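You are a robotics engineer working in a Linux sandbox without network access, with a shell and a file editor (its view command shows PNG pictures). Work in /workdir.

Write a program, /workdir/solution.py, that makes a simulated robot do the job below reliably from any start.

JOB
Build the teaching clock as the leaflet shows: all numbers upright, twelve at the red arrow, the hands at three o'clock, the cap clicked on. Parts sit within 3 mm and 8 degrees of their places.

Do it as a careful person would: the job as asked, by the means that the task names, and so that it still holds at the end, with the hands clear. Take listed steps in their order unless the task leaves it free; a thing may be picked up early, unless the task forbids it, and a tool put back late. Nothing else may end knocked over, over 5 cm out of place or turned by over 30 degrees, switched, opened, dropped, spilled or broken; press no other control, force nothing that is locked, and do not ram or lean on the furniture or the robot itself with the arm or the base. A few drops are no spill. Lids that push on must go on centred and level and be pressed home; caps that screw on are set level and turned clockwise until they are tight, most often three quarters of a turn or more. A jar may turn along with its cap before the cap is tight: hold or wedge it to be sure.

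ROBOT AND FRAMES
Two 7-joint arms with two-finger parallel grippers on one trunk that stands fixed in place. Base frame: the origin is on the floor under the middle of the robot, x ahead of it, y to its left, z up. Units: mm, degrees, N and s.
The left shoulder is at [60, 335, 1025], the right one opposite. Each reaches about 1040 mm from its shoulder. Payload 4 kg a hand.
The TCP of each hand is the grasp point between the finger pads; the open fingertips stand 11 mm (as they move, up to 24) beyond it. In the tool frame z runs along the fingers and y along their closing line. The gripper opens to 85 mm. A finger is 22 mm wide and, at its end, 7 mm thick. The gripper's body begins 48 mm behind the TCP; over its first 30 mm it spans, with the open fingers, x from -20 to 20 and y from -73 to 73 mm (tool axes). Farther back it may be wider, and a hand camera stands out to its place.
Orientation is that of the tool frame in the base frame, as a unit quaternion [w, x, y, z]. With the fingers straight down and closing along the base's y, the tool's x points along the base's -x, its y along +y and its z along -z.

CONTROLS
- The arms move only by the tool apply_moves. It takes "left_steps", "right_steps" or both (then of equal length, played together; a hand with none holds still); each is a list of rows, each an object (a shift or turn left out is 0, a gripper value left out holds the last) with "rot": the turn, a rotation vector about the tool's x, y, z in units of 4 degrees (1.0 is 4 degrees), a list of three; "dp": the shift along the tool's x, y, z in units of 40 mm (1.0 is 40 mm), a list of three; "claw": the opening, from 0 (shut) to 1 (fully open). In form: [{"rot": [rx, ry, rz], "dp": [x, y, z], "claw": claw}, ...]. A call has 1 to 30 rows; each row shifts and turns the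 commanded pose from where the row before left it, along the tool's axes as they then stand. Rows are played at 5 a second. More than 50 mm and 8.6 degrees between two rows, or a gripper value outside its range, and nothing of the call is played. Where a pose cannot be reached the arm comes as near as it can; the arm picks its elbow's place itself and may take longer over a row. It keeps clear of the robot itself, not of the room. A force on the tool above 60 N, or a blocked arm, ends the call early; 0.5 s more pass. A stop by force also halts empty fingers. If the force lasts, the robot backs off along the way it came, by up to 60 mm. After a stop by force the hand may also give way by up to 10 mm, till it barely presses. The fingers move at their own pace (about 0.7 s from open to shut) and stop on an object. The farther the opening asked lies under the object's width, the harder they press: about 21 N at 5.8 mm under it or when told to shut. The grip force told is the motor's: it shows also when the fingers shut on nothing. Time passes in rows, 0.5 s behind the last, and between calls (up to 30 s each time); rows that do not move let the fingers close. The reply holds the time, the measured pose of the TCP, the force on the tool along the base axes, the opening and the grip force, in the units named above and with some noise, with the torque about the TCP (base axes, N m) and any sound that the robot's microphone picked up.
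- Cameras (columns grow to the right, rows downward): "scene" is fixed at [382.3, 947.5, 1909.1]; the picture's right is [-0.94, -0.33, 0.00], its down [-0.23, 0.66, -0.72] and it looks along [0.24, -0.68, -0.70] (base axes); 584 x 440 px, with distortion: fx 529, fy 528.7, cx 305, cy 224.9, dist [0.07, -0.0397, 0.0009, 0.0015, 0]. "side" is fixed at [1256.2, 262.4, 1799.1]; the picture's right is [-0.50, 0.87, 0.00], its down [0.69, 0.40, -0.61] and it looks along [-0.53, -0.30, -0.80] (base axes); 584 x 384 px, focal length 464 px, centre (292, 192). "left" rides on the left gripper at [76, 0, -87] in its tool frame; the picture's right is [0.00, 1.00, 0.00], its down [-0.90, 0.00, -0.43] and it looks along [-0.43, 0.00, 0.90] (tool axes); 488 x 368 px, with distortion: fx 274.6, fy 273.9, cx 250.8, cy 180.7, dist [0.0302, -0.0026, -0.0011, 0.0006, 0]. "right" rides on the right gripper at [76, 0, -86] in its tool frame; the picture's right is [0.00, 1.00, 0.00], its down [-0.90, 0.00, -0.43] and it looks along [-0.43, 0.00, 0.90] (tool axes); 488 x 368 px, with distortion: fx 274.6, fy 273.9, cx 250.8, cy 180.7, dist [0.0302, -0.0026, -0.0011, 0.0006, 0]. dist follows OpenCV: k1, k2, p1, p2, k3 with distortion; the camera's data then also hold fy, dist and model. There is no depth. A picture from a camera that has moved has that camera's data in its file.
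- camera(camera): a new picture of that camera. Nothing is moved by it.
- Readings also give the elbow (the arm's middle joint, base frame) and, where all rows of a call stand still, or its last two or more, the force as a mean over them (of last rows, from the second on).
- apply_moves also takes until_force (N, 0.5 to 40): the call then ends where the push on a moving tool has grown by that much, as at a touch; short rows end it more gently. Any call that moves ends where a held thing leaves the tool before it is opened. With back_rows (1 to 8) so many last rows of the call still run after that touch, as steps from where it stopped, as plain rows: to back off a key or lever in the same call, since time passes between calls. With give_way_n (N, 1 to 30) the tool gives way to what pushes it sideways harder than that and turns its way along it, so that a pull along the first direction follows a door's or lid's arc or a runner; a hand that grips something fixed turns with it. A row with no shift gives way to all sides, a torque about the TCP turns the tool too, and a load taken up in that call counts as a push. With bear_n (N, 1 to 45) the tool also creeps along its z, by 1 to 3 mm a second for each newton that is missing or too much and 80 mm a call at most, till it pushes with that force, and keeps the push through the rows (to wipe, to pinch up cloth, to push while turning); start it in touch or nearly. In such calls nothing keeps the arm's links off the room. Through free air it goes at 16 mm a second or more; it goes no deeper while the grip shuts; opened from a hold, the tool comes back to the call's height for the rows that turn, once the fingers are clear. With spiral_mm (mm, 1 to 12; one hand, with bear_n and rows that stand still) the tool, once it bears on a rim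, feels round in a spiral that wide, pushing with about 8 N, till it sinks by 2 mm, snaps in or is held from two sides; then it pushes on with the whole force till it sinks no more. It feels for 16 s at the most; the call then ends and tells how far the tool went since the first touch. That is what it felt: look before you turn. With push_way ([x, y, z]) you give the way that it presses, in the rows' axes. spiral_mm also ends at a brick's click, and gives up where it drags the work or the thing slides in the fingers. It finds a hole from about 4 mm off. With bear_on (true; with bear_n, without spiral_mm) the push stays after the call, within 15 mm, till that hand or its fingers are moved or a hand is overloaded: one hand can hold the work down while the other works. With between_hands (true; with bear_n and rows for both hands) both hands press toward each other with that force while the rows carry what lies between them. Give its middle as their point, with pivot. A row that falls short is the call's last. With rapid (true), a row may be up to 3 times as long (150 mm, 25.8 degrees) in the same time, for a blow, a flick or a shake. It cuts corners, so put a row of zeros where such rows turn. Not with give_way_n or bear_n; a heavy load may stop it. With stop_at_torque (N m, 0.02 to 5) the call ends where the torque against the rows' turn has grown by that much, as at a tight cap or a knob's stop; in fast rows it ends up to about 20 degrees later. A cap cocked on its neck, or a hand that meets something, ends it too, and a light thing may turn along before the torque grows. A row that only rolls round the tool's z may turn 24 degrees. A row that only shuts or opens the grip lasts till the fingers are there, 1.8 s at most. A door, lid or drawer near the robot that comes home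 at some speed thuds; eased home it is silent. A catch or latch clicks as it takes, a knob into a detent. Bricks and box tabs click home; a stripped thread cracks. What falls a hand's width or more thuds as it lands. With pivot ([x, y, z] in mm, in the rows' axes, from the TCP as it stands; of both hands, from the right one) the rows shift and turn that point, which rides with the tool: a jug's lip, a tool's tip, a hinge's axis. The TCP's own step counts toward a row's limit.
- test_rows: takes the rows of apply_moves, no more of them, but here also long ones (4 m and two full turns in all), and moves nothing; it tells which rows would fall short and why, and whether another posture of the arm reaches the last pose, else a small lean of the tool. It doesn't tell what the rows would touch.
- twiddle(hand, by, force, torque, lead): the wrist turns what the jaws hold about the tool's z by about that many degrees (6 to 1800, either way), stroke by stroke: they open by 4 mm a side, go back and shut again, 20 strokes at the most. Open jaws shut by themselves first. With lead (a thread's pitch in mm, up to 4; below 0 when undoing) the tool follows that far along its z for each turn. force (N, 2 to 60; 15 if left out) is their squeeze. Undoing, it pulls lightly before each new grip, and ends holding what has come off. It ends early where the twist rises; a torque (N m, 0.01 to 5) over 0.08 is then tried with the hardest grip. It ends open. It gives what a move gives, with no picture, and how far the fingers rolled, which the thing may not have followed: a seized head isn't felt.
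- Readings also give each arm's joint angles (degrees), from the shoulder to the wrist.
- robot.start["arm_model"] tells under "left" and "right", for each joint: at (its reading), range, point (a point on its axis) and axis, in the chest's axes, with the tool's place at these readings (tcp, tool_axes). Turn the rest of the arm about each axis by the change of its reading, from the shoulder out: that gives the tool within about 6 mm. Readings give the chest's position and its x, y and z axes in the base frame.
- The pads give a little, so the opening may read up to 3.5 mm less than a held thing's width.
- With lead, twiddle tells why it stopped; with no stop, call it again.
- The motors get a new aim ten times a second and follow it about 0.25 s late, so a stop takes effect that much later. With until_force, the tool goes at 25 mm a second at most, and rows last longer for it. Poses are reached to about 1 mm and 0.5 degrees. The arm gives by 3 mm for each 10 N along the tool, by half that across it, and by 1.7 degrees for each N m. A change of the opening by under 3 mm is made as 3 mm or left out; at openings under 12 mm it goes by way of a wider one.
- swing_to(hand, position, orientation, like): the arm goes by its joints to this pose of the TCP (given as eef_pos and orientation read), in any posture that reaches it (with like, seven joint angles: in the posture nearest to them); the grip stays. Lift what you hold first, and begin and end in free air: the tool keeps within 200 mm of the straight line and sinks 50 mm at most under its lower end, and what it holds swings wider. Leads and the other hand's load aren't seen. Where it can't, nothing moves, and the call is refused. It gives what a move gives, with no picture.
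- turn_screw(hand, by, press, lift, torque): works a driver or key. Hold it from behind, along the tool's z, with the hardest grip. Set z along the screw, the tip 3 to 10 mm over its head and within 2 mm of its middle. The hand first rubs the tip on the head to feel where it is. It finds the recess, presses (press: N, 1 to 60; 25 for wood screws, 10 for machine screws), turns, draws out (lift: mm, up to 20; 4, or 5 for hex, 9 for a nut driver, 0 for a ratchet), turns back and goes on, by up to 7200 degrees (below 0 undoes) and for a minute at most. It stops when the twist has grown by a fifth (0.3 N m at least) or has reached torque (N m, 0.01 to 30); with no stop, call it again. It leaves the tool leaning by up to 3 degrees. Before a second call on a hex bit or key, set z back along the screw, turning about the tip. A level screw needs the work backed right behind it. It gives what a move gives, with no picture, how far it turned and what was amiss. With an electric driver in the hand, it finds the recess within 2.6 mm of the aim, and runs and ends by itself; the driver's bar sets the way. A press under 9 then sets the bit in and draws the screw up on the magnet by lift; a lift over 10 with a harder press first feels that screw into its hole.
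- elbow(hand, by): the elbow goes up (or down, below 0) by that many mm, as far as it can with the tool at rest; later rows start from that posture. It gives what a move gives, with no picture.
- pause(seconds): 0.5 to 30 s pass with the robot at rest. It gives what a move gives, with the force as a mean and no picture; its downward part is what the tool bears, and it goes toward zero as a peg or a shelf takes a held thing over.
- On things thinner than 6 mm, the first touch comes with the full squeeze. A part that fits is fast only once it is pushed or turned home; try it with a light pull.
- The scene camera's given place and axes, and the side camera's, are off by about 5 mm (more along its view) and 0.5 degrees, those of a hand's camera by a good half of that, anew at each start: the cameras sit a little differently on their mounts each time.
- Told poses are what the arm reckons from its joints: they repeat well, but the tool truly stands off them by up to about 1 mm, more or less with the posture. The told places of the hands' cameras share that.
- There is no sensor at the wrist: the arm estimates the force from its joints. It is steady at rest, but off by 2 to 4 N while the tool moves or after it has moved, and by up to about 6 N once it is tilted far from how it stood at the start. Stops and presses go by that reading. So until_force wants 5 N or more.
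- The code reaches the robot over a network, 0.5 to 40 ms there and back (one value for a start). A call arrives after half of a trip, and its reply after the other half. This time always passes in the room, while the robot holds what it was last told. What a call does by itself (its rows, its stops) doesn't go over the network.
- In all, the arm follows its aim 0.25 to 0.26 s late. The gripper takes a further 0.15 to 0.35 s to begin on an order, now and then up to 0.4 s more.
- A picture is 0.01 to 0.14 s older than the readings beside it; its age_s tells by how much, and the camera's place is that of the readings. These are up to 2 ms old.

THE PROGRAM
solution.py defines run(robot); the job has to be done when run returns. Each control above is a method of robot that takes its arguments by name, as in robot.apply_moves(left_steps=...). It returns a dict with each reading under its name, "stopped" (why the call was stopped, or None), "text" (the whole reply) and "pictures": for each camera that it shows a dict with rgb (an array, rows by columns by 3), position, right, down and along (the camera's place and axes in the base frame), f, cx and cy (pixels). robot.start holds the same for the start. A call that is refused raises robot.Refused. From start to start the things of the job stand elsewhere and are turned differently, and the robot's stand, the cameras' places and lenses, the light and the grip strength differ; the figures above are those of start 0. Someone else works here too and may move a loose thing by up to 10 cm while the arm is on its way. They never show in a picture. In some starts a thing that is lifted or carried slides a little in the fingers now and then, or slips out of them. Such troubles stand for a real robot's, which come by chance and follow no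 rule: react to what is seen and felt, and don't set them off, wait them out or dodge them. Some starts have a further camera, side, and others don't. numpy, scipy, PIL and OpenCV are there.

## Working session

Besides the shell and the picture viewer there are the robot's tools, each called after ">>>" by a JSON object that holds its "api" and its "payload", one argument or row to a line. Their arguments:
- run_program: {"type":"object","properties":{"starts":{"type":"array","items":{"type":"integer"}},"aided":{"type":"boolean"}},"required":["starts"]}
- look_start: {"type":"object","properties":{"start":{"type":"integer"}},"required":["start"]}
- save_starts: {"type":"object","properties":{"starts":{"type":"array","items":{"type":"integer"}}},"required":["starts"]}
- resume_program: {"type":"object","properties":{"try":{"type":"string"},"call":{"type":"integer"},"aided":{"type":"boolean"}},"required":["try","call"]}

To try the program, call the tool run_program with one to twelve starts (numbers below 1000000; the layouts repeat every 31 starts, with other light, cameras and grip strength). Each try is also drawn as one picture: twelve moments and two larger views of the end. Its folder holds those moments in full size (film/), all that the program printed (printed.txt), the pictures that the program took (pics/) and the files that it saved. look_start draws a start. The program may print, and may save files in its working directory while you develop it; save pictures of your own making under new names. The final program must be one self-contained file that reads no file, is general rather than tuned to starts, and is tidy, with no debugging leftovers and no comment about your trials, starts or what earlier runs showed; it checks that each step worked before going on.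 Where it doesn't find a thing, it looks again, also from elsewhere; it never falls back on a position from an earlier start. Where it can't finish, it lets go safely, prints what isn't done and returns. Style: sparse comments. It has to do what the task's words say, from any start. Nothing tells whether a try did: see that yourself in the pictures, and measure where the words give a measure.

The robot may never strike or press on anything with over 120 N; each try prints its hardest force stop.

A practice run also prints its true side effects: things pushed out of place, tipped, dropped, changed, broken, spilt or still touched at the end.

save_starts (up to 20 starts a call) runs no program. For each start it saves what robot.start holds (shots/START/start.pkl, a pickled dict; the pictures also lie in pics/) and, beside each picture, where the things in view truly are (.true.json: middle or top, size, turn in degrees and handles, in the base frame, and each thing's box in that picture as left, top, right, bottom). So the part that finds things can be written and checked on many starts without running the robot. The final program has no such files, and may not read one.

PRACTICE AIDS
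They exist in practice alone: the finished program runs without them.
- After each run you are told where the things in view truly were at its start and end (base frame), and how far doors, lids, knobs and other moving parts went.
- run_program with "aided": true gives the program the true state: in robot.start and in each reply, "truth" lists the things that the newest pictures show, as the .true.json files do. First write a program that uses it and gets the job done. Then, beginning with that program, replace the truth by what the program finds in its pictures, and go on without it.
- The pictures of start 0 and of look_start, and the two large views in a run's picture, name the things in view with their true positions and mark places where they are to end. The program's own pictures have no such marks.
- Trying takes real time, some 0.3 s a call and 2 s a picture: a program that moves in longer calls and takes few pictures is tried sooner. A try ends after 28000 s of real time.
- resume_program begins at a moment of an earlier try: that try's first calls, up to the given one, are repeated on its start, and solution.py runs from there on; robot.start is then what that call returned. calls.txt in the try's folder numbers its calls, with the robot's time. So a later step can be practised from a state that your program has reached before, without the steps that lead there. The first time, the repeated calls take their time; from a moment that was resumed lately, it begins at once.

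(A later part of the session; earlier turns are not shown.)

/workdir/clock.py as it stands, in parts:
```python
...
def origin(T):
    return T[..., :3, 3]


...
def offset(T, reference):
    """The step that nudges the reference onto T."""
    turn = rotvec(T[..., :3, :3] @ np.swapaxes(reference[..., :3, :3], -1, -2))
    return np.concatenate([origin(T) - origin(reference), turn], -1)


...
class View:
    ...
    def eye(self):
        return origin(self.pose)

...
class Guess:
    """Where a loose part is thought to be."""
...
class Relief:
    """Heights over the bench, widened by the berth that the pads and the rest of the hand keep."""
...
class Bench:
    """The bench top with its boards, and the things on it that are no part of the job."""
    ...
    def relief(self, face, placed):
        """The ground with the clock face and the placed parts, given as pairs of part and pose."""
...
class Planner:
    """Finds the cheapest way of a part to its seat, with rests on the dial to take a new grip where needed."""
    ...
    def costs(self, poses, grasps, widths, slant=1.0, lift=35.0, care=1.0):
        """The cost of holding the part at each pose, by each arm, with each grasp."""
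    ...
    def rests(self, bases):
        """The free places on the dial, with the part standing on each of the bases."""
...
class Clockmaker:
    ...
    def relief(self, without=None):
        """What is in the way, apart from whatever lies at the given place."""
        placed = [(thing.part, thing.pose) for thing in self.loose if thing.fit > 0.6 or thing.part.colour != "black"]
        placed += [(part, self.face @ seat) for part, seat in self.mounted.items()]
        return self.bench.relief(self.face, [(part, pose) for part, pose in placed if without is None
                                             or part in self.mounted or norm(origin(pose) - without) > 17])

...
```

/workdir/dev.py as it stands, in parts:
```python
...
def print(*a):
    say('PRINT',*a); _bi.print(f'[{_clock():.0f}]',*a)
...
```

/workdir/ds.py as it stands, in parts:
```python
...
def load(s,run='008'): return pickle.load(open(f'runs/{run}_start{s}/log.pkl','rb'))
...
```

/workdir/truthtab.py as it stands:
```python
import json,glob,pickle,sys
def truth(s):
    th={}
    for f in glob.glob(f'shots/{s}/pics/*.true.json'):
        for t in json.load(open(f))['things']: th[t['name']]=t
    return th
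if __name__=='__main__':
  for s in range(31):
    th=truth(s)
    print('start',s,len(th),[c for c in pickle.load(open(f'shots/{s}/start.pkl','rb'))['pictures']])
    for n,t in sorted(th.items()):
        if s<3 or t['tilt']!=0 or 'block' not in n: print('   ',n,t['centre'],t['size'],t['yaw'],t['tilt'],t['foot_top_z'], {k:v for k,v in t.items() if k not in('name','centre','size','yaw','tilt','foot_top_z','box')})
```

```bash
cd /workdir && cat src/i_job.py; cat dev.py ex1.py build.sh ed.py rl.py replay.py
```

```text
# ---------------------------------------------------------------- the job

class Clockmaker:
    def __init__(self, robot):
        self.link = Link(robot)
        self.arms = [Arm(self.link, side) for side in ("left", "right")]
        self.arm, self.bench, self.face = self.arms[1], Bench(BENCH_HEIGHT), None
        self.parts, self.mounted, self.loose = all_parts(), {}, []
        self.held, self.shunned = None, []

    # moving

    def relief(self, without=None):
        """What is in the way, apart from whatever lies at the given place."""
        placed = [(thing.part, thing.pose) for thing in self.loose if thing.fit > 0.6 or thing.part.colour != "black"]
        placed += [(part, self.face @ seat) for part, seat in self.mounted.items()]
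        return self.bench.relief(self.face, [(part, pose) for part, pose in placed if without is None
                                             or part in self.mounted or norm(origin(pose) - without) > 17])

    def use(self, arm):
        if arm is not self.arm:
            self.travel(self.arm.rest)
            self.arm = arm

    def raised(self, tools):
        """The poses lifted until the hand and its load pass over the axle."""
        bottom = hand_bottom(tools, self.arm.opening)
        if self.held:
            part, grip = self.held
            bottom = np.minimum(bottom, carry(tools @ grip, part.corners)[..., 2].min(-1))
        lift = (self.bench.height + FACE_HEIGHT + AXLE_HEIGHT + 14 - bottom).clip(0)
        return self.arm.within_reach(shifted(tools, np.multiply.outer(lift, UP)))

    def route(self, goal):
        """Waypoints to the goal that keep over the clock, off the clutter and away from a straight wrist."""
        arm = self.arm
        start, end = arm.here, arm.coordinates(goal)
        middle, place = (start + end) / 2, np.arange(6) < 3
        withdrawn = middle * [1, 1, 1, 0, 0, 1] + [-90, 0, 70, 0, 0, 0]
        routes = []
        for detour, via in enumerate((middle, np.where(place, middle, start), np.where(place, middle, end), withdrawn)):
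            way = np.vstack([np.linspace(start, via, 6), np.linspace(via, end, 6)[1:]])
            poses = self.raised(arm.from_coordinates(way))
            way[:, :3] = origin(poses)
            _, _, bend, roll = arm.posture(poses)
            awkward = (20 - bend).clip(0).max() + (abs(roll) - 165).clip(0).max()
            dips = self.bench.clutter.clearance(poses, arm.opening)[1].max()
            routes.append((awkward + 3 * dips ** 0.5 + 0.5 * detour, way))
        close = norm(start[:3] - end[:3]) < 25 and norm(start[3:] - end[3:]) < 10
        return [end] if close else [*min(routes, key=lambda route: route[0])[1], end]

    def travel(self, goal, opening=None):
        arm = self.arm
        for _ in range(2):
            if stopped := arm.play(arm.line(self.route(goal), 45), opening):
                raise Trouble(stopped)
            if arm.contorted():
                self.lift()
                arm.swing(self.raised(shifted(goal, 70 * UP)))
            if norm(offset(arm.pose, goal)) < 5:
                return
        raise Trouble("the arm does not get to its place")

    def lift(self):
        if stopped := self.arm.move(self.raised(self.arm.aim)):
            raise Trouble(stopped)

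    # looking

    def look(self, target, distance, tilt, arms=None, unlike=(), merit=None):
        """Takes a picture of the target, at about that tilt and from another side than the views given."""
        relief, options = self.relief(without=target), []
        for arm in arms or self.arms:
            tools = arm.viewpoints(target, distance)
            eyes = origin(tools @ arm.mount)
            sight = target + unit(eyes - target)[:, None] * np.arange(15, 150, 5)[:, None]
            cost = (arm.strain(tools) + 2.0 * (arm is not self.arm) + norm(origin(tools) - origin(arm.aim)) / 200
                    + abs(arm.posture(tools)[3] - arm.posture(arm.aim)[3]) / 90
                    + abs(angle_between(eyes - target, UP) - tilt) / 8
                    + 2 * self.bench.clutter.clearance(tools, FULL_OPENING)[1] ** 0.5
                    + 20 - relief.clearance(tools, FULL_OPENING)[0]
                    + 4 * (relief.above(relief.narrow, sight).min(1) < 0)
                    + 3 * (relief.above(self.bench.clutter.exact, sight).min(1) < 0))
            for view in unlike:
                cost += (55 - angle_between(eyes - target, view.eye - target)).clip(0) / 8
            if merit:
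                cost -= merit(eyes)
            options.append((cost.min(), arm, tools[cost.argmin()]))
        cost, arm, tool = min(options, key=lambda option: option[0])
        if not np.isfinite(cost):
            raise Trouble("the camera cannot get there")
        self.use(arm)
        self.travel(tool, FULL_OPENING)
        return arm.picture()

    def search_face(self, slack):
        """Finds the clock face from high up, near where it was or else anywhere before the robot."""
        height = self.bench.height + FACE_HEIGHT
        around, turn = ([640, 0, height], None) if self.face is None else (origin(self.face), self.face[:3, :3])
        for x, y in ((0, 0), (0, 160), (0, -160), (70, 60), (-70, -60), (0, 320), (0, -320)):
            arms = [self.arm] if self.held else None
            view = self.look(np.add(around, [x, y, 0]), 360, 10, arms)
            face = rough_face(view, height, slack, turn)
            if face is not None:
                self.face = face
                return
        raise Trouble("the clock face is not to be seen")

    def see_face(self, view):
        """Brings the face's pose up to date; tells whether the view showed it."""
        face = locate_face(view, self.face, slack=0.3, enough=45)
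        if face is None or norm(offset(face, self.face)) > 3:
            face = rough_face(view, self.face[2, 3], 0.3, self.face[:3, :3])
        if face is not None:
            self.face = frame(face[:3, :3], np.r_[face[:2, 3], self.face[2, 3]])
        return face is not None

    def fingertips(self, point):
        """The most upright pose of the arm at work that puts the lowest edge of its shut fingers on the point."""
        tools = np.array([self.arm.leaning(point, lean, 0) for lean in range(0, 50, 3)])
        tools = shifted(tools, -FINGERTIP * tools[:, :3, 2] + 11 * abs(tools[:, 2, :1]) * UP)
        return tools[(self.arm.strain(shifted(tools, 40 * UP)) + 0.05 * np.arange(len(tools))).argmin()]

    def touch_dial(self):
        """The height of the dial by touch."""
        arm = self.arm
        tool = self.fingertips(origin(self.face) + 40 * unit((arm.shoulder - origin(self.face)) * [1, 1, 0]))
        self.travel(shifted(tool, 18 * UP), opening=0)
        arm.grip(0)
        touched = arm.shift(-36 * UP, step=2, until_force=6)
        height = hand_bottom(arm.pose, 0)
        self.lift()
        if not touched:
            raise Trouble("the dial is not where it was seen")
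        return height

    def calibrate_camera(self):
        """Gives the pictures of the dial from which the camera's mount was measured."""
        arm, views = self.arm, []
        for roll in (-100, 0, 100):
            if roll == 0:
                height = self.touch_dial()
            turn = arm.leaning(origin(self.face), 22, roll)[:3, :3]
            self.travel(arm.within_reach(arm.regarding(origin(self.face), 235, turn)), FULL_OPENING)
            views.append(arm.picture())
        self.face = calibrate(arm.lens, views, self.face, height)
        self.bench = Bench(self.face[2, 3] - FACE_HEIGHT)
        return views

    def scan(self, arm, wide):
        """Pictures of the bench on one arm's side of the clock."""
        places = [(-70, 190), (90, 190), (90, 340), (-70, 340), (0, 450)]
        if wide:
            places = [(-90, 40), (40, 0), (170, 60), (170, 250), (0, 260), (-110, 270), (-80, 460), (130, 470)]
        views = []
        for x, y in places:
            target = origin(self.face) + [x, y * np.sign(arm.shoulder[1]), -10]
            outer = y > 400
            try:
                views.append(self.look(target, 340, 25 if outer else 10, [arm],
                                       merit=lambda eyes: -outer * abs(eyes[:, 1] - self.face[1, 3]) / 40))
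            except Trouble as trouble:
                print(f"A view of the bench is left out: {trouble}.")
        return views

    def candidates(self, colour):
        return [part for part in self.parts if part.colour == colour and part not in self.mounted]

    def things_in(self, views, around=None):
        """The loose things in the views that may be parts; with a place given, only its neighbours."""
        things = []
        for colour in filter(self.candidates, COLOURS):
            seats = [origin(self.face @ seat) for part, seat in self.mounted.items() if part.colour == colour]
            left = [blob for view in views for blob in blobs(view, colour)
                    if all(norm((blob.spot - seat)[:2]) > 26 for seat in seats)
                    and (around is None or 17 < norm((blob.spot - around)[:2]) < 65)]
            left.sort(key=lambda blob: norm(blob.spot - blob.view.eye))
            while left:
                near = [blob for blob in left if norm(blob.spot - left[0].spot) < 19]
                left = [blob for blob in left if blob not in near]
                if around is None or len(near) > 1:
                    things.append(identify(self.candidates(colour), near[:3], [blob.view for blob in near[:3]]))
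        return [thing for thing in things if thing.fit > 0.4 and abs(thing.pose[2, 3] - self.bench.height - 25) < 35]

    def record(self, thing):
        self.loose = [other for other in self.loose if norm(other.middle - thing.middle) > 15] + [thing]

    def prepare(self):
        """Measures both cameras against the dial, and charts the bench."""
        for arm in self.arms:
            if arm.contorted():
                arm.swing(arm.rest)
        self.travel(self.arm.rest)
        self.arm, views = self.arms[0], []
        for arm in self.arms:
            for attempt in range(4):
                try:
                    if self.face is None or attempt:
                        self.search_face(slack=6.0)
                    self.use(arm)
                    views += self.calibrate_camera()
                    break
                except Trouble as trouble:
                    print(f"The {arm.side} camera is not measured yet: {trouble}.")
            else:
                raise Trouble(f"the {arm.side} camera could not be measured")
            views += self.scan(arm, wide=False)
        self.bench.chart_boards(views, self.face)
        self.bench.chart_clutter(views, self.face)
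        self.loose = self.things_in(views)

    def survey(self, wide):
        self.search_face(slack=0.3)
        first = [self.arm] + [arm for arm in self.arms if arm is not self.arm]
        views = [view for arm in first for view in self.scan(arm, wide)]
        self.bench.chart_boards(views, self.face)
        self.loose = self.things_in(views)

    def inspect(self, colour, spot):
        """Looks at a thing from several sides until its pose and mark are clear; None if it is no part."""
        views, patches, thing = [], [], None
        for _ in range(5):
            merit = None
            if thing and len(thing.open):
                def merit(eyes):
                    squareness = facing(thing.part, thing.open[:, None], eyes)
                    return 12 * (squareness - 0.2).clip(0, 0.35).mean(0) / 0.35
            views.append(self.look(spot, 215, 33, unlike=views, merit=merit))
            misses = [(norm(np.cross(blob.ray, spot - blob.view.eye)), blob) for blob in blobs(views[-1], colour)]
            miss, blob = min(misses, key=lambda pair: pair[0], default=(np.inf, None))
            if miss < (15 if len(patches) > 1 else 28):
                patches.append(blob)
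                spot = meeting(patches)
            elif len(views) > len(patches) + 1 and len(patches) < 2:
                return None
            if len(patches) > 1:
                thing = identify(self.candidates(colour), patches, views)
                unseen = [pose for pose in thing.open if facing(thing.part, pose, origin(pose) + 99 * UP) > -0.5]
                if thing.fit > 0.68 and (not unseen or len(thing.open) == 1):
                    break
        if not thing or thing.fit < 0.5:
            return None
        for neighbour in self.things_in(views, around=thing.middle):
            if neighbour.fit > 0.65:
                self.record(neighbour)
        self.record(thing)
        return thing

    def find(self, part):
        for search in range(3):
            if search:
                self.survey(wide=search > 1)
            things = [thing for thing in self.loose if part in thing.scores]
            for thing in sorted(things, key=lambda thing: -thing.scores[part]):
                if search == 0 and thing.scores[part] < thing.score - 0.25:
                    break
                seen = self.inspect(part.colour, thing.middle)
                self.loose = [other for other in self.loose if other is not thing]
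                if seen and seen.part is part:
                    return seen
        raise Lost("it is not to be seen")

    def shows_seated(self, part, view):
        seat = self.face @ self.mounted[part]
        if isinstance(part, Block):
            match = legibility(part, seat[None], [view])[0][0]
            self.note("seated", part.name, match)
            return match > 0.66
        pose, fit = refine(part, seat, [view], (0.7, 0.7, 0.3, 0.01, 0.01, 30))
        self.note("seated", part.name, fit, offset(pose, seat))
        return fit > 0.45 and norm(offset(pose, seat) / [2.5, 2.5, 2.5, 4, 4, 4]) < 1

    def check(self, part, views):
        """Tells whether a mounted part is seen in its seat; if not, it counts as loose again."""
        if any(self.shows_seated(part, view) for view in views):
            return True
        views = []
        for attempt in range(3):
            views.append(self.look(origin(self.face @ self.mounted[part]), 230, 20, unlike=views))
            if not self.see_face(views[-1]) and attempt == 0:
                self.search_face(slack=0.3)
            elif self.shows_seated(part, views[-1]):
                return True
        self.loose.append(Guess(part, self.face @ self.mounted.pop(part)))
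        return False

    # handling

    def pick(self, thing, move):
        part, arm = thing.part, move.arm
        self.use(arm)
        tool = move.source @ move.grasp
        away = 35 * unit(UP - tool[:3, 1] * tool[2, 1])
        self.travel(shifted(tool, away), move.width + LEEWAY)
        pose, fit = refine(part, move.source, [arm.picture()], (1, 1, 0.03, 0.01, 0.01, 0.2), read=thing.read)
        self.note("hover", fit, offset(pose, move.source))
        if fit < 0.45 or norm(offset(pose, move.source)) > 6:
            raise Trouble("it no longer lies where it was seen")
        tool = pose @ move.grasp
        arm.steer(shifted(tool, away))
        arm.shift(-away, step=5, until_force=8)
        if norm(origin(arm.pose) - origin(tool)) > 2:
            self.shunned.append(tool)
            raise Trouble("the fingers met something on the way down")
        arm.grip(0)
        if not -4.5 < arm.opening - move.width < 2.5:
            self.shunned.append(tool)
            arm.grip(move.width + LEEWAY)
            raise Trouble("the fingers did not get hold of it")
        self.held = part, shifted(inverse(move.grasp), origin(inverse(arm.pose) @ tool) * [1, 0, 1])
        self.loose.remove(thing)

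    def see_held(self, view):
        """Brings the pose of the part in the fingers up to date."""
        part, grip = self.held
        pose, fit = in_fingers(part, view.tool @ grip, view)
        if fit < 0.35:
            raise Trouble("it is not seen in the fingers")
        self.held = part, inverse(view.tool) @ pose
        return fit

    def bring(self, target, height):
        """Carries the part to that height over a target in the face's frame, looking at the dial on the way."""
        arm = self.arm
        for attempt in range(4):
            turn = (self.face @ target @ inverse(self.held[1]))[:3, :3]
            self.travel(self.raised(arm.regarding(origin(self.face), 200 + 40 * attempt, turn)))
            view = arm.picture()
            self.see_held(view)
            if not self.see_face(view):
                self.search_face(slack=0.3)
                continue
            self.travel(shifted(self.tool_for(target, height), height * UP))
            view = arm.picture()
            self.see_held(view)
            face = locate_face(view, self.face, slack=0.1, enough=20)
            self.note("near face", None if face is None else offset(face @ target, self.face @ target))
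            if face is not None and norm(offset(face, self.face)) < 3:
                self.face = shifted(self.face, (origin(face @ target) - origin(self.face @ target)) * [1, 1, 0])
                return
            if attempt:
                return
        raise Trouble("the dial is not to be seen")

    def tool_for(self, target, height):
        """The tool's pose that holds the part at a target in the face's frame, if that pose is free."""
        tool = self.face @ target @ inverse(self.held[1])
        if not np.isfinite(self.arm.strain(shifted(tool, height * UP), slack=10)):
            raise Trouble("its place is out of reach")
        if self.relief().clearance(tool[None], self.arm.opening + LEEWAY)[0] < -1.5:
            raise Trouble("it sits so in the fingers that they would touch the clock")
        return tool

    def release(self):
        self.arm.grip(self.arm.opening + LEEWAY)
        self.held = None
        self.lift()

    def set_down(self, thing, tool):
        """Lowers the part until it touches, and notes where it is."""
        arm, (part, grip) = self.arm, self.held
        arm.move(shifted(tool, -2 * UP), step=4, until_force=7)
        thing.pose = arm.pose @ grip
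        self.loose.append(thing)
        self.release()

    def insert(self, seat):
        """Lowers the part home, feeling round for the hole where it meets a rim."""
        arm, part = self.arm, self.held[0]
        for _ in range(3):
            self.bring(seat, part.stroke + 10)
            tool = self.tool_for(seat, 0)
            arm.steer(shifted(tool, (part.stroke + 2.5) * UP))
            arm.shift(-(part.stroke + 3.5) * UP, step=3, until_force=7)
            self.note("insert", part.name, offset(arm.pose, tool))
            if arm.pose[2, 3] - tool[2, 3] > 3.5:
                arm.bear_down(10, spiral_mm=4)
                self.note("spiral", offset(arm.pose, tool))
            if arm.pose[2, 3] - tool[2, 3] < part.stroke - 5.5:
                return self.release()
        raise Trouble("it does not go home")

    def note(self, *words):
        pass

    def carry_once(self, part):
        """Takes the part to its seat, or to a rest on the way there."""
        thing = self.find(part)
        ready = thing.read
        if isinstance(part, Cap):
            ready = (thing.read or len(thing.open) == 1) and thing.pose[2, 2] > 0.999
        planner = Planner(self.arms, part, self.face, self.relief(without=origin(thing.pose)), self.bench.clutter)
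        move = planner.next_move(thing.pose, ready, self.shunned)
        self.note("plan", part.name, move, thing, planner.total)
        target = inverse(self.face) @ move.target
        self.pick(thing, move)
        try:
            if move.final:
                self.insert(target)
                self.mounted[part] = target
            else:
                self.bring(target, 25)
                self.set_down(thing, self.tool_for(target, 0))
        except Trouble:
            self.put_back(thing, move)
            raise

    def put_back(self, thing, move):
        """Returns the part to where it was taken; if it has fallen, notes where to look for it."""
        arm = self.arm
        self.link.call("pause", seconds=1)
        if self.held and arm.opening > 12:
            try:
                tool = move.source @ move.grasp
                self.travel(shifted(tool, 30 * UP))
                return self.set_down(thing, shifted(tool, -6 * UP))
            except Trouble:
                pass
        self.held = None
        place = np.r_[(arm.pose @ inverse(move.grasp))[:2, 3], self.bench.height + 22]
        self.loose.append(Guess(thing.part, frame(p=place)))

    def mount(self, part):
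        self.shunned = []
        for _ in range(10):
            try:
                self.carry_once(part)
                if part in self.mounted:
                    if self.check(part, [self.arm.picture()]):
                        return
                    raise Trouble("it is not seen in its place")
            except Lost as trouble:
                return print(f"The {part.name} is left out: {trouble}.")
            except Trouble as trouble:
                print(f"The {part.name} needs another try: {trouble}.")
                self.arm.move(self.raised(self.arm.aim))


# ======== development harness
import pickle as _pickle, time as _time, traceback as _tb, builtins as _bi
np.set_printoptions(precision=1,suppress=True,linewidth=200)
_LOG=[]; _TXT=[]; _STATE={}
def _clock():
    c=_STATE.get('c'); return c.link.readings['clock'] if c else 0
def say(*a):
    _TXT.append(f'[{_clock():.0f} #{len(_LOG)}] '+' '.join(f'{x:.2f}' if isinstance(x,(float,np.floating)) else str(x) for x in a))
def print(*a):
    say('PRINT',*a); _bi.print(f'[{_clock():.0f}]',*a)
class _Spy:
    def __init__(s,robot): s.r=robot; s.start=robot.start; s.Refused=robot.Refused
    def __getattr__(s,n):
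        def f(**k):
            try: r=getattr(s.r,n)(**k)
            except s.Refused as e: _LOG.append((n,k,str(e))); say('  refused',n,str(e)[:200]); raise
            _LOG.append((n,k,r))
            if r.get('stopped') and 'as much as was asked' not in r['stopped']: say('  stop:',r['stopped'][:150])
            for line in r['text'].split('\n'):
                if not line.startswith(('left_','right_','chest','clock:','stopped','taken','left joints','right joints')): say('  text:',line[:120])
            return r
        return f
def _wrap(cls,name,after):
    old=getattr(cls,name)
    def new(self,*a,**k):
        before=dict(self.__dict__); r=old(self,*a,**k); after(self,r,before,*a,**k); return r
    setattr(cls,name,new)
def _note(self,*w):
    if w[0]=='plan':
        _,name,m,t,total=w; A=m.source@m.grasp; B=m.target@m.grasp
        say('PLAN',name,m.arm.side,'w%.0f tilt %.0f lean %.0f->%.0f cost %.1f'%(m.width,angle_between(t.pose[:3,2],UP),angle_between(A[:3,2],-UP),angle_between(B[:3,2],-UP),total),'tip',carry(m.grasp,np.array([[0,0,24.]]))[0],'FINAL' if m.final else 'rest')
    else: say(*w)
Clockmaker.note=_note
_wrap(Clockmaker,'see_face',lambda s,r,b,*a: say('face',r,offset(s.face,b['face'])[[0,1,5]]))
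_wrap(Clockmaker,'see_held',lambda s,r,b,*a: say('held',r,offset(s.held[1],b['held'][1]),'open',s.arm.opening))
_wrap(Clockmaker,'inspect',lambda s,r,b,*a: say('inspect',*((r.part.name,r.fit,r.score,r.read,len(r.open),origin(r.pose),'tilt %.0f'%angle_between(r.pose[:3,2],UP)) if r else (None,)),a))
_wrap(Clockmaker,'calibrate_camera',lambda s,r,b: say('calib',s.arm.side,offset(s.face,np.eye(4)),offset(s.arm.lens.error,np.eye(4))))
_wrap(Clockmaker,'things_in',lambda s,r,b,*a,**k: r and say('near' if k else 'stock',' | '.join('%s %.2f %s'%(t.part.name,t.score,origin(t.pose).round()) for t in r)))
import zlib as _zlib
_SNAPS=[]
def _snap(c,tag):
    _SNAPS.append(dict(tag=tag,call=len(_LOG),face=c.face.copy(),arm=c.arm.side,height=c.bench.height,
        maps=_zlib.compress(_pickle.dumps((c.bench.ground,c.bench.clutter.exact)),1),
        arms=[(a.lens.error.copy(),a.mount.copy(),list(a.mounts),a.aim.copy()) for a in c.arms],
        mounted={p.name:s for p,s in c.mounted.items()},
        loose=[(t.part.name,t.pose.copy(),t.fit,t.score,{p.name:v for p,v in t.scores.items()}) for t in c.loose]))
    say('=====',tag,'(resume call %d)'%len(_LOG))
_mount=Clockmaker.mount
def _mount2(self,part):
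    _snap(self,part.name); return _mount(self,part)
Clockmaker.mount=_mount2
def _restore(spy,run,tag):
    d=_pickle.load(open(f'/workdir/runs/{run}/snaps.pkl','rb')); s=[s for s in d['snaps'] if s['tag']==tag][0]
    now=spy.start; spy.start=d['start']; c=Clockmaker(spy); P={p.name:p for p in c.parts}
    c.link.readings=now if 'clock' in now else spy.pause(seconds=0.5)
    c.face=s['face']; c.arm=c.arms[s['arm']=='right']; c.bench=Bench(s['height']); c.bench.ground,cl=_pickle.loads(_zlib.decompress(s['maps'])); c.bench.clutter=Relief(cl)
    for a,x in zip(c.arms,s['arms']): a.lens.error,a.mount,a.mounts,a.aim=x
    c.mounted={P[n]:v for n,v in s['mounted'].items()}
    for n,pose,fit,score,scores in s['loose']:
        g=Guess(P[n],pose); g.fit,g.score,g.scores=fit,score,{P[k]:v for k,v in scores.items()}; c.loose.append(g)
    return c
def dev_run(robot,job,resume=None):
    spy=_Spy(robot); c=_restore(spy,*resume) if resume else Clockmaker(spy); _STATE['c']=c; t0=_time.time()
    try: job(c)
    except Exception: say(_tb.format_exc()); _bi.print(_tb.format_exc()[-900:])
    finally:
        if c.face is not None: _snap(c,'end')
        say('END real %.0f'%(_time.time()-t0))
        open('dev.txt','w').write('\n'.join(_TXT)+'\n')
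        _pickle.dump(dict(start=spy.start,snaps=_SNAPS),open('snaps.pkl','wb'))
        _pickle.dump(dict(start=spy.start,log=_LOG,lens=[a.lens.error for a in c.arms],face=c.face),open('log.pkl','wb'))
def _job(c):
    c.prepare()
    for p in c.parts[:14]:
        c.mount(p)
def run(robot): dev_run(robot,_job)
#!/bin/bash
cd /workdir; cat src/*.py > clock.py; cat clock.py "$@" > solution.py
def sub(f,a,b):
    f='/workdir/src/'+[x for x in __import__('os').listdir('/workdir/src') if x.startswith(f)][0]
    s=open(f).read(); assert s.count(a)==1,(f,s.count(a),a); open(f,'w').write(s.replace(a,b))
def cut(f,a,b,new):
    f='/workdir/src/'+[x for x in __import__('os').listdir('/workdir/src') if x.startswith(f)][0]
    s=open(f).read(); assert s.count(a)==1,(f,s.count(a),a); i=s.index(a); j=len(s) if b is None else s.index(b,i+1); open(f,'w').write(s[:i]+new+s[j:])
import pickle,cv2,numpy as np
import clock as C
np.set_printoptions(precision=2,suppress=True,linewidth=200)
class Run:
        s.d=d=pickle.load(open(f'runs/{path}/log.pkl','rb')); s.log=d['log']; s.face=d['face']; s.start=d['start']
        s.lens={}
        for side,e in zip(('left','right'),d['lens']): s.lens[side]=C.Lens(); s.lens[side].error=e
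        s.cams=[i for i,l in enumerate(s.log) if l[0]=='camera']
    def readings(s,i):
        while i>=0 and 'clock' not in s.log[i][2]: i-=1
        return s.log[i][2] if i>=0 else s.start
    def pose(s,i,side):
        r=s.readings(i); return C.frame(C.Rotation.from_quat(np.roll(r[side+'_orientation'],-1)).as_matrix(),r[side+'_eef_pos'])
    def view(s,i):
        n,k,r=s.log[i][:3]; side=k['camera']; v=C.View(r['pictures'][side],s.lens[side]); v.side=side
        v.tool=s.pose(i,side); v.opening=s.readings(i)[side+'_gripper_width']; v.hidden=C.hand_mask(v); return v
def rect(v,T,half=130,k=4):
    a=np.arange(-half*k,half*k+1)/k
    p=np.stack([*np.meshgrid(a,-a),np.zeros((len(a),len(a)))],-1)
    return np.nan_to_num(v.colours(C.carry(T,p))).astype(np.uint8)[:,:,::-1].copy()
def big(v,k=3): return cv2.resize(v.rgb.astype(np.uint8)[:,:,::-1],None,fx=k,fy=k,interpolation=cv2.INTER_CUBIC)
def poly(im,v,pts,col,k=3,closed=True):
    cv2.polylines(im,[np.round(((v.project(pts)+.5)*k-.5)*16).astype(np.int32)],closed,col,1,cv2.LINE_AA,4)
def draw(im,v,part,pose,col=(0,255,0),k=3):
    for piece in part.pieces:
        px=((v.project(C.carry(pose,piece))+.5)*k-.5)
        cv2.polylines(im,[cv2.convexHull(np.round(px*16).astype(np.int32))],True,col,1,cv2.LINE_AA,4)
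def pocket(n,grow=0):
    o=C.circle(16.1+grow/.866,6) if n%3==1 else C.oblong(10.5+grow,16+grow) if n%3==2 else C.oblong(13+grow,13+grow)
    return np.c_[o,np.zeros(len(o))]+C.polar(C.POCKET_RING,30*n)
import pickle,importlib.util,sys,numpy as np,os
class Done(BaseException): pass
class Robot:
    class Refused(Exception): pass
    def __init__(s,run,upto=None):
        d=pickle.load(open(f'/workdir/runs/{run}/log.pkl','rb')); s.start=d['start']; s.log=d['log']; s.i=0; s.upto=upto or len(s.log)
    def __getattr__(s,n):
        def f(**k):
            if s.i>=s.upto: raise Done()
            e=s.log[s.i]; s.i+=1
            if e[0]!=n: print('DIVERGED at',s.i-1,n,e[0]); raise Done()
            if isinstance(e[2],str): raise s.Refused(e[2])
            return e[2]
        return f
def module(run):
    spec=importlib.util.spec_from_file_location('sol',f'/workdir/runs/{run}/solution.py'); m=importlib.util.module_from_spec(spec); sys.modules['sol']=m; spec.loader.exec_module(m); return m
def play(m,robot):
    c=m.Clockmaker(robot); m._STATE['c']=c; robot.c=c
    try: m._job(c)
    except Done: pass
    return c
```

```bash
cd /workdir && ls runs runs/013_start2 && grep -n "block 8" runs/013_start2/dev.txt | head -20; grep -n "stock" runs/013_start2/dev.txt | head -3; python3 -c "
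from truthtab import truth
import json
t=truth(2)
print(type(t))
for k in t: print(k, t[k] if isinstance(t,dict) else '')
" | cut -c1-220 | head -40
```

```text
runs:
003_start9
004_start0
005_start0
006_start0
007_start0
008_start10
008_start18
008_start5
008_start9
009_start0
010_start0
011_start0
012_start0
013_start0
013_start1
013_start2
013_start3

runs/013_start2:
calls.txt
dev.txt
film
film.png
held.pkl
log.pkl
pics
printed.txt
snaps.pkl
solution.py
3:[63 #45] stock block 2 0.81 [498. 299. 861.] | block 3 0.84 [ 657. -276.  873.] | hour hand 0.87 [714. 205. 865.] | block 1 1.02 [ 515. -216.  865.] | block 6 1.04 [ 574. -292.  870.] | block 5 1.03 [640. 407. 870.] | block 4 1.00 [734. 375. 871.] | block 8 1.22 [ 686. -399.  873.] | block 9 1.16 [523. 163. 872.] | block 7 0.93 [725. 430. 874.] | block 10 1.02 [ 515. -323.  871.] | block 11 0.93 [ 560. -432.  861.] | minute hand 0.81 [ 749. -199.  863.] | block 12 1.00 [544. 252. 872.] | cap 0.99 [ 741. -290.  864.] | cap 0.55 [783. 102. 859.] | cap 0.98 [ 855. -888.  877.]
81:[467 #311] stock hour hand 0.86 [714. 204. 864.] | hour hand 0.75 [ 771. -857.  866.] | block 6 1.13 [ 574. -293.  867.] | block 5 0.96 [639. 407. 870.] | block 6 0.92 [602.  55. 875.] | block 6 0.88 [604.  73. 875.] | block 8 1.17 [ 687. -400.  872.] | block 9 1.14 [523. 162. 870.] | block 7 0.91 [727. 434. 865.] | block 10 1.14 [ 515. -323.  871.] | block 11 0.97 [ 560. -434.  860.] | minute hand 0.84 [ 751. -199.  860.] | block 12 1.06 [543. 252. 871.] | cap 1.00 [ 742. -291.  864.] | cap 0.98 [ 815. -826.  874.]
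126:[678 #425] ===== block 8 (resume call 425)
127:[687 #430] inspect block 8 0.93 1.18 True 0 [ 687.1 -400.1  872.4] tilt 0 ('green', array([ 687.2, -400.3,  871.8]))
128:[687 #430] PRINT The block 8 needs another try: no grasp is free and within reach.
129:[698 #436] inspect block 8 0.93 1.18 True 0 [ 687.1 -400.1  872.5] tilt 0 ('green', array([ 687.1, -400.1,  872.4]))
130:[698 #436] PRINT The block 8 needs another try: no grasp is free and within reach.
131:[709 #442] inspect block 8 0.95 1.20 True 0 [ 687.2 -400.2  872.6] tilt 0 ('green', array([ 687.1, -400.1,  872.5]))
132:[709 #442] PRINT The block 8 needs another try: no grasp is free and within reach.
133:[719 #447] inspect block 8 0.95 1.21 True 0 [ 687.  -400.2  872.7] tilt 0 ('green', array([ 687.2, -400.2,  872.6]))
134:[719 #447] PRINT The block 8 needs another try: no grasp is free and within reach.
135:[729 #452] inspect block 8 0.94 1.20 True 0 [ 687.1 -400.   872.6] tilt 0 ('green', array([ 687. , -400.2,  872.7]))
136:[729 #452] PRINT The block 8 needs another try: no grasp is free and within reach.
137:[740 #457] inspect block 8 0.95 1.20 True 0 [ 687.1 -400.1  872.8] tilt 0 ('green', array([ 687.1, -400. ,  872.6]))
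138:[740 #457] PRINT The block 8 needs another try: no grasp is free and within reach.
139:[750 #462] inspect block 8 0.92 1.17 True 0 [ 687.  -400.2  872.6] tilt 0 ('green', array([ 687.1, -400.1,  872.8]))
140:[750 #462] PRINT The block 8 needs another try: no grasp is free and within reach.
141:[760 #467] inspect block 8 0.92 1.17 True 0 [ 687.1 -400.1  872.4] tilt 0 ('green', array([ 687. , -400.2,  872.6]))
142:[760 #467] PRINT The block 8 needs another try: no grasp is free and within reach.
143:[772 #474] inspect block 8 0.94 1.20 True 0 [ 687.1 -400.3  872.8] tilt 0 ('green', array([ 687.1, -400.1,  872.4]))
3:[63 #45] stock block 2 0.81 [498. 299. 861.] | block 3 0.84 [ 657. -276.  873.] | hour hand 0.87 [714. 205. 865.] | block 1 1.02 [ 515. -216.  865.] | block 6 1.04 [ 574. -292.  870.] | block 5 1.03 [640. 407. 870.] | block 4 1.00 [734. 375. 871.] | block 8 1.22 [ 686. -399.  873.] | block 9 1.16 [523. 163. 872.] | block 7 0.93 [725. 430. 874.] | block 10 1.02 [ 515. -323.  871.] | block 11 0.93 [ 560. -432.  861.] | minute hand 0.81 [ 749. -199.  863.] | block 12 1.00 [544. 252. 872.] | cap 0.99 [ 741. -290.  864.] | cap 0.55 [783. 102. 859.] | cap 0.98 [ 855. -888.  877.]
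81:[467 #311] stock hour hand 0.86 [714. 204. 864.] | hour hand 0.75 [ 771. -857.  866.] | block 6 1.13 [ 574. -293.  867.] | block 5 0.96 [639. 407. 870.] | block 6 0.92 [602.  55. 875.] | block 6 0.88 [604.  73. 875.] | block 8 1.17 [ 687. -400.  872.] | block 9 1.14 [523. 162. 870.] | block 7 0.91 [727. 434. 865.] | block 10 1.14 [ 515. -323.  871.] | block 11 0.97 [ 560. -434.  860.] | minute hand 0.84 [ 751. -199.  860.] | block 12 1.06 [543. 252. 871.] | cap 1.00 [ 742. -291.  864.] | cap 0.98 [ 815. -826.  874.]
<class 'dict'>
teaching clock face {'name': 'teaching clock face', 'centre': [635.0, 0.0, 878.0], 'size': [248.0, 248.0, 56.0], 'yaw': -90.0, 'tilt': 0, 'foot_top_z': [850.0, 905.0], 'box': [51, 178, 219, 313]}
number seven block {'name': 'number seven block', 'centre': [727.0, 434.0, 867.0], 'size': [28.0, 32.0, 26.0], 'yaw': 27.0, 'tilt': 26, 'foot_top_z': [846.0, 888.0]}
number two block {'name': 'number two block', 'centre': [497.0, 300.0, 860.0], 'size': [21.0, 32.0, 26.0], 'yaw': -38.0, 'tilt': 90, 'foot_top_z': [850.0, 871.0], 'box': [327, 156, 358, 184]}
number twelve block {'name': 'number twelve block', 'centre': [543.0, 252.0, 872.0], 'size': [26.0, 26.0, 26.0], 'yaw': -67.0, 'tilt': 0, 'foot_top_z': [859.0, 885.0], 'box': [292, 190, 319, 219]}
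number nine block {'name': 'number nine block', 'centre': [522.0, 163.0, 872.0], 'size': [26.0, 26.0, 26.0], 'yaw': -146.0, 'tilt': 0, 'foot_top_z': [859.0, 885.0], 'box': [226, 175, 254, 207]}
number four block {'name': 'number four block', 'centre': [733.0, 374.0, 872.0], 'size': [28.0, 32.0, 26.0], 'yaw': -36.0, 'tilt': 0, 'foot_top_z': [859.0, 885.0], 'box': [358, 291, 372, 314]}
number five block {'name': 'number five block', 'centre': [639.0, 406.0, 872.0], 'size': [21.0, 32.0, 26.0], 'yaw': -1.0, 'tilt': 0, 'foot_top_z': [859.0, 885.0], 'box': [402, 248, 419, 267]}
number one block {'name': 'number one block', 'centre': [515.0, -219.0, 872.0], 'size': [28.0, 32.0, 26.0], 'yaw': 2.0, 'tilt': 0, 'foot_top_z': [859.0, 885.0]}
number ten block {'name': 'number ten block', 'centre': [514.0, -324.0, 872.0], 'size': [28.0, 32.0, 26.0], 'yaw': -118.0, 'tilt': 0, 'foot_top_z': [859.0, 885.0]}
number six block {'name': 'number six block', 'centre': [573.0, -293.0, 872.0], 'size': [26.0, 26.0, 26.0], 'yaw': 107.0, 'tilt': 0, 'foot_top_z': [859.0, 885.0]}
number eleven block {'name': 'number eleven block', 'centre': [558.0, -434.0, 860.0], 'size': [21.0, 32.0, 26.0], 'yaw': 66.0, 'tilt': 90, 'foot_top_z': [850.0, 871.0]}
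number three block {'name': 'number three block', 'centre': [656.0, -276.0, 872.0], 'size': [26.0, 26.0, 26.0], 'yaw': -139.0, 'tilt': 0, 'foot_top_z': [859.0, 885.0]}
number eight block {'name': 'number eight block', 'centre': [686.0, -400.0, 872.0], 'size': [21.0, 32.0, 26.0], 'yaw': -170.0, 'tilt': 0, 'foot_top_z': [859.0, 885.0]}
hour hand {'name': 'hour hand', 'centre': [701.0, 203.0, 865.0], 'size': [24.0, 69.0, 12.0], 'yaw': 96.0, 'tilt': 0, 'foot_top_z': [859.0, 871.0], 'box': [261, 266, 275, 298]}
minute hand {'name': 'minute hand', 'centre': [731.0, -185.0, 868.0], 'size': [24.0, 92.0, 12.0], 'yaw': 52.0, 'tilt': 18, 'foot_top_z': [849.0, 887.0], 'box': [23, 287, 47, 311]}
axle cap {'name': 'axle cap', 'centre': [740.0, -291.0, 867.0], 'size': [20.0, 20.0, 16.0], 'yaw': -51.0, 'tilt': 0, 'foot_top_z': [859.0, 875.0]}
```

```bash
cd /workdir && cat > sn.py <<'E'
import pickle,zlib,numpy as np
import clock as C
np.set_printoptions(precision=1,suppress=True,linewidth=200)
class Rb:
    class Refused(Exception): pass
def restore(run,tag):
    d=pickle.load(open(f'/workdir/runs/{run}/snaps.pkl','rb')); s=[s for s in d['snaps'] if s['tag']==tag][0]
    r=Rb(); r.start=d['start']; c=C.Clockmaker(r); P={p.name:p for p in c.parts}; c.P=P
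    c.face=s['face']; c.arm=c.arms[s['arm']=='right']; c.bench=C.Bench(s['height']); c.bench.ground,cl=pickle.loads(zlib.decompress(s['maps'])); c.bench.clutter=C.Relief(cl)
    for a,x in zip(c.arms,s['arms']): a.lens.error,a.mount,a.mounts,a.aim=x
    c.mounted={P[n]:v for n,v in s['mounted'].items()}
    for n,pose,fit,score,scores in s['loose']:
        g=C.Guess(P[n],pose); g.fit,g.score,g.scores=fit,score,{P[k]:v for k,v in scores.items()}; c.loose.append(g)
    return c
E
./build.sh && cat > t25.py <<'E'
from sn import *
import cv2
c=restore('013_start2','block 9')
print(offs:=C.offset(c.face,np.eye(4)), list(p.name for p in c.mounted))
for t in c.loose: print(t.part.name,C.origin(t.pose),t.fit)
t=[t for t in c.loose if t.part.name=='block 8'][0]
rel=c.relief(without=C.origin(t.pose))
p=C.Planner(c.arms,t.part,c.face,rel,c.bench.clutter)
take=p.costs(t.pose[None],t.part.grasps,t.part.widths,slant=40)
print('take',np.isfinite(take).sum((0,2)),take.min())
home=p.costs(c.face@t.part.seats,t.part.grasps,t.part.widths,lift=22)
print('home',np.isfinite(home).sum((0,2)),home.min())
print(len(p.rests(t.part.bases)))
im=((np.maximum(rel.exact,c.bench.clutter.exact)-845)*4).clip(0,255).astype(np.uint8)[::-1,::-1]
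cv2.imwrite('tmp/a.png',im)
E
python3 t25.py; sed -n 40,125p runs/013_start2/dev.txt | cut -c1-200
```

```text
[634.8   0.1 871.2   0.    0.  -89.8] ['block 1', 'block 2', 'block 3', 'block 5', 'block 6', 'block 7']
hour hand [714.2 204.3 863.7] 0.8585564470197574
hour hand [ 771.3 -857.2  865.5] 0.7450699010813282
block 6 [604.   73.1 875.1] 0.8712985700035358
block 9 [522.6 162.4 870.4] 0.8864043148415433
block 10 [ 515.4 -323.5  871. ] 0.8771037647678857
block 11 [ 559.6 -433.7  860. ] 0.9722015332760755
minute hand [ 750.9 -198.8  860.3] 0.8395852653625006
block 12 [543.4 251.9 870.6] 0.8105381088786862
cap [ 742.1 -290.8  864.2] 0.9910015771159315
cap [ 815.3 -825.9  873.7] 0.9788489208336748
block 4 [601.1  59.3 885.1] 0.9003455803174076
block 8 [ 687.  -400.   872.7] 0.9289672138440511
take [  0 474] 6.01593e-05
home [0 0] inf
380
[250 #155] hover 0.86 [-0.2 -0.7 -0.  -0.   0.  -0. ]
[259 #163] held 0.54 [ 0.4 -0.1  0.2 -0.1  0.2  0. ] open 25.80
[259 #163] face True [ 0.   0.  -0.1]
[261 #165] held 0.50 [-0.2  0.   0.2 -0.1  0.  -0.1] open 25.80
[261 #165] near face [ 0.7  0.1 -0.   0.   0.   0. ]
[266 #170] insert block 3 [ 0.7  0.8 -0.1 -0.2 -0.3  0.1]
[268 #173] seated block 3 0.93
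[268 #173] ===== block 4 (resume call 173)
[276 #178] near block 7 1.03 [726. 433. 867.]
[276 #178] inspect block 4 0.75 0.99 True 0 [733.  373.8 872.8] tilt 0 ('yellow', array([733.8, 375. , 870.8]))
[276 #178] PLAN block 4 left w28 tilt 0 lean 10->10 cost 1.3 tip [-0.   0.7  2.1] FINAL
[281 #180] hover 0.86 [ 0.7  0.1 -0.  -0.   0.   0. ]
[290 #188] held 0.38 [ 0.3 -0.1  0.1 -0.2  0.3  0. ] open 28.10
[290 #188] face True [-0.8 -1.1  0.6]
[304 #197] PRINT The block 4 needs another try: it is not seen in the fingers.
[311 #202] inspect block 4 0.76 1.00 True 0 [734.1 370.4 872.4] tilt 0 ('yellow', array([734. , 370.7, 872.4]))
[311 #202] PLAN block 4 left w28 tilt 0 lean 10->10 cost 1.3 tip [-0.   0.7  2.1] FINAL
[318 #204] hover 0.81 [ 0.7  0.2 -0.   0.   0.  -0. ]
[327 #212] held 0.39 [ 0.  -0.1 -0.1 -0.2  0.3  0.1] open 28.10
[327 #212] face True [-0.3  0.1 -0. ]
[340 #219] PRINT The block 4 needs another try: it is not seen in the fingers.
[348 #224] inspect block 4 0.82 1.07 True 0 [733.8 369.7 872.1] tilt 0 ('yellow', array([734. , 370.1, 872.4]))
[348 #224] PLAN block 4 left w28 tilt 0 lean 10->10 cost 1.3 tip [-0.   0.7  2.1] FINAL
[354 #226] hover 0.82 [ 0.8  0.   0.  -0.   0.  -0. ]
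[363 #234] held 0.40 [-0.  -0.1 -0.2 -0.1  0.4  0.1] open 28.10
[363 #234] face True [ 0.2  0.3 -0.1]
[376 #241] PRINT The block 4 needs another try: it is not seen in the fingers.
[383 #246] inspect block 4 0.77 1.02 True 0 [733.5 369.3 872.8] tilt 0 ('yellow', array([733.7, 370. , 872.1]))
[383 #246] PLAN block 4 left w28 tilt 0 lean 10->10 cost 1.3 tip [-0.   0.7  2.1] FINAL
[390 #248] hover 0.76 [-0.3 -0.4 -0.  -0.  -0.   0. ]
[399 #256] held 0.38 [-0.6 -0.1 -0.   0.   0.1 -0.1] open 28.10
[399 #256] face True [-0.  -0.6  0.2]
[410 #263] PRINT The block 4 needs another try: it is not seen in the fingers.
[416 #268] inspect block 4 0.80 1.04 True 0 [733.8 370.1 872.4] tilt 0 ('yellow', array([733.6, 370.2, 872.9]))
[416 #268] PLAN block 4 left w28 tilt 0 lean 10->10 cost 1.3 tip [-0.   0.7  2.1] FINAL
[422 #270] hover 0.84 [ 0.3  0.3 -0.  -0.   0.   0. ]
[431 #278] held 0.39 [ 0.  -0.1 -0.  -0.1  0.3 -0. ] open 28.10
[431 #278] face True [-0.2 -0.  -0. ]
[434 #282]   stop: stopped in row 7 (left hand): the held thing left the tool; the commanded pose is now the measured one
[436 #282] PRINT The block 4 needs another try: it is not seen in the fingers.
[442 #287] inspect None ('yellow', array([656.6, 131. , 872.2]))
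[467 #311] stock hour hand 0.86 [714. 204. 864.] | hour hand 0.75 [ 771. -857.  866.] | block 6 1.13 [ 574. -293.  867.] | block 5 0.96 [639. 407. 870.] | block 6 0.92 [602.  55. 875.] | block 6 0.88 
[483 #315] inspect block 4 0.89 1.05 True 0 [601.4  59.5 884.9] tilt 90 ('yellow', array([602.5,  55.5, 875.4]))
[483 #315] PLAN block 4 left w32 tilt 90 lean 40->50 cost 8.5 tip [-1.5 -2.7 -0.6] rest
[501 #318] hover 0.86 [-0.3 -1.9 -0.  -0.   0.   0. ]
[511 #326] held 0.42 [-0.3 -0.1  0.1  0.1 -0.1 -0.1] open 32.30
[511 #326] face True [-1.4 -0.3  0. ]
[520 #331] PRINT The block 4 needs another try: it sits so in the fingers that they would touch the clock.
[532 #338] inspect block 4 0.85 1.06 True 0 [601.   59.2 885.5] tilt 90 ('yellow', array([601.1,  59.6, 884.4]))
[532 #338] PRINT The block 4 needs another try: no grasp is free and within reach.
[549 #343] inspect block 4 0.86 1.03 True 0 [601.1  59.2 884.7] tilt 90 ('yellow', array([601. ,  59.2, 885.5]))
[549 #343] PRINT The block 4 needs another try: no grasp is free and within reach.
[564 #348] inspect block 4 0.82 1.03 True 0 [600.8  59.1 885.1] tilt 90 ('yellow', array([601.1,  59.2, 884.7]))
[564 #348] PRINT The block 4 needs another try: no grasp is free and within reach.
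[579 #353] inspect block 4 0.90 1.10 True 0 [601.1  59.3 885.1] tilt 90 ('yellow', array([600.8,  59.1, 885.1]))
[579 #353] PRINT The block 4 needs another try: no grasp is free and within reach.
[590 #354] ===== block 5 (resume call 354)
[595 #358] inspect block 5 0.83 1.07 True 0 [639.1 406.2 872.4] tilt 0 ('yellow', array([639.4, 407. , 869.9]))
[595 #358] PLAN block 5 left w21 tilt 0 lean 0->0 cost 0.4 tip [0. 0. 0.] FINAL
[597 #360] hover 0.89 [ 0.  -0.6 -0.  -0.  -0.   0. ]
[607 #368] held 0.63 [ 0.4 -0.2  0.3 -0.2  0.8 -0. ] open 20.90
[607 #368] face True [0.7 1.7 0. ]
[608 #370] held 0.62 [ 0.2  0.   0.8 -0.1 -0.1 -0.1] open 20.90
[608 #370] near face [-0.8  0.5 -0.6  0.   0.  -0.1]
[614 #375] insert block 5 [ 1.1  0.9  0.7  0.1 -0.4  0.2]
[615 #378] seated block 5 0.87
[615 #378] ===== block 6 (resume call 378)
[620 #382] inspect block 6 0.75 1.00 True 0 [ 573.1 -293.3  872.8] tilt 0 ('yellow', array([ 574. , -292.6,  867.4]))
[620 #382] PLAN block 6 right w26 tilt 0 lean 0->0 cost 0.5 tip [0. 0. 0.] FINAL
[629 #385] hover 0.82 [ 1.1  0.2 -0.   0.   0.  -0.1]
[641 #393] held 0.54 [ 0.4  0.1  0.5  0.3  0.2 -0.2] open 25.80
[641 #393] face True [ 1.3  0.4 -0.7]
[643 #395] held 0.50 [-0.2  0.   0.3  0.   0.2 -0.1] open 25.80
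[643 #395] near face [ 0.1 -0.2 -0.   0.   0.  -0. ]
[647 #400] insert block 6 [ 0.7  0.3 -0.2 -0.3 -0.1 -0.3]
[649 #403] seated block 6 0.90
[649 #403] ===== block 7 (resume call 403)
[658 #408] inspect block 7 0.73 0.97 True 0 [727.2 432.9 868. ] tilt 26 ('green', array([727.3, 434.2, 865.4]))
[658 #408] PLAN block 7 left w28 tilt 26 lean 14->20 cost 1.9 tip [1.2 0.7 4.2] FINAL
[662 #410] hover 0.67 [-0.4  0.1 -0.  -0.   0.   0. ]
[673 #418] held 0.56 [ 0.3 -0.3  0.1  0.7  0.1 -0.1] open 28.10
[673 #418] face True [-0.4 -0.8  0.6]
[674 #420] held 0.61 [-0.1 -0.   0.   0.5 -0.  -0.1] open 28.10
[674 #420] near face [-0.3  0.1 -0.3  0.   0.  -0. ]
[676 #422] insert block 7 [ 0.4  0.1  0.5 -0.1 -0.2 -0.2]
[678 #425] seated block 7 0.94
```

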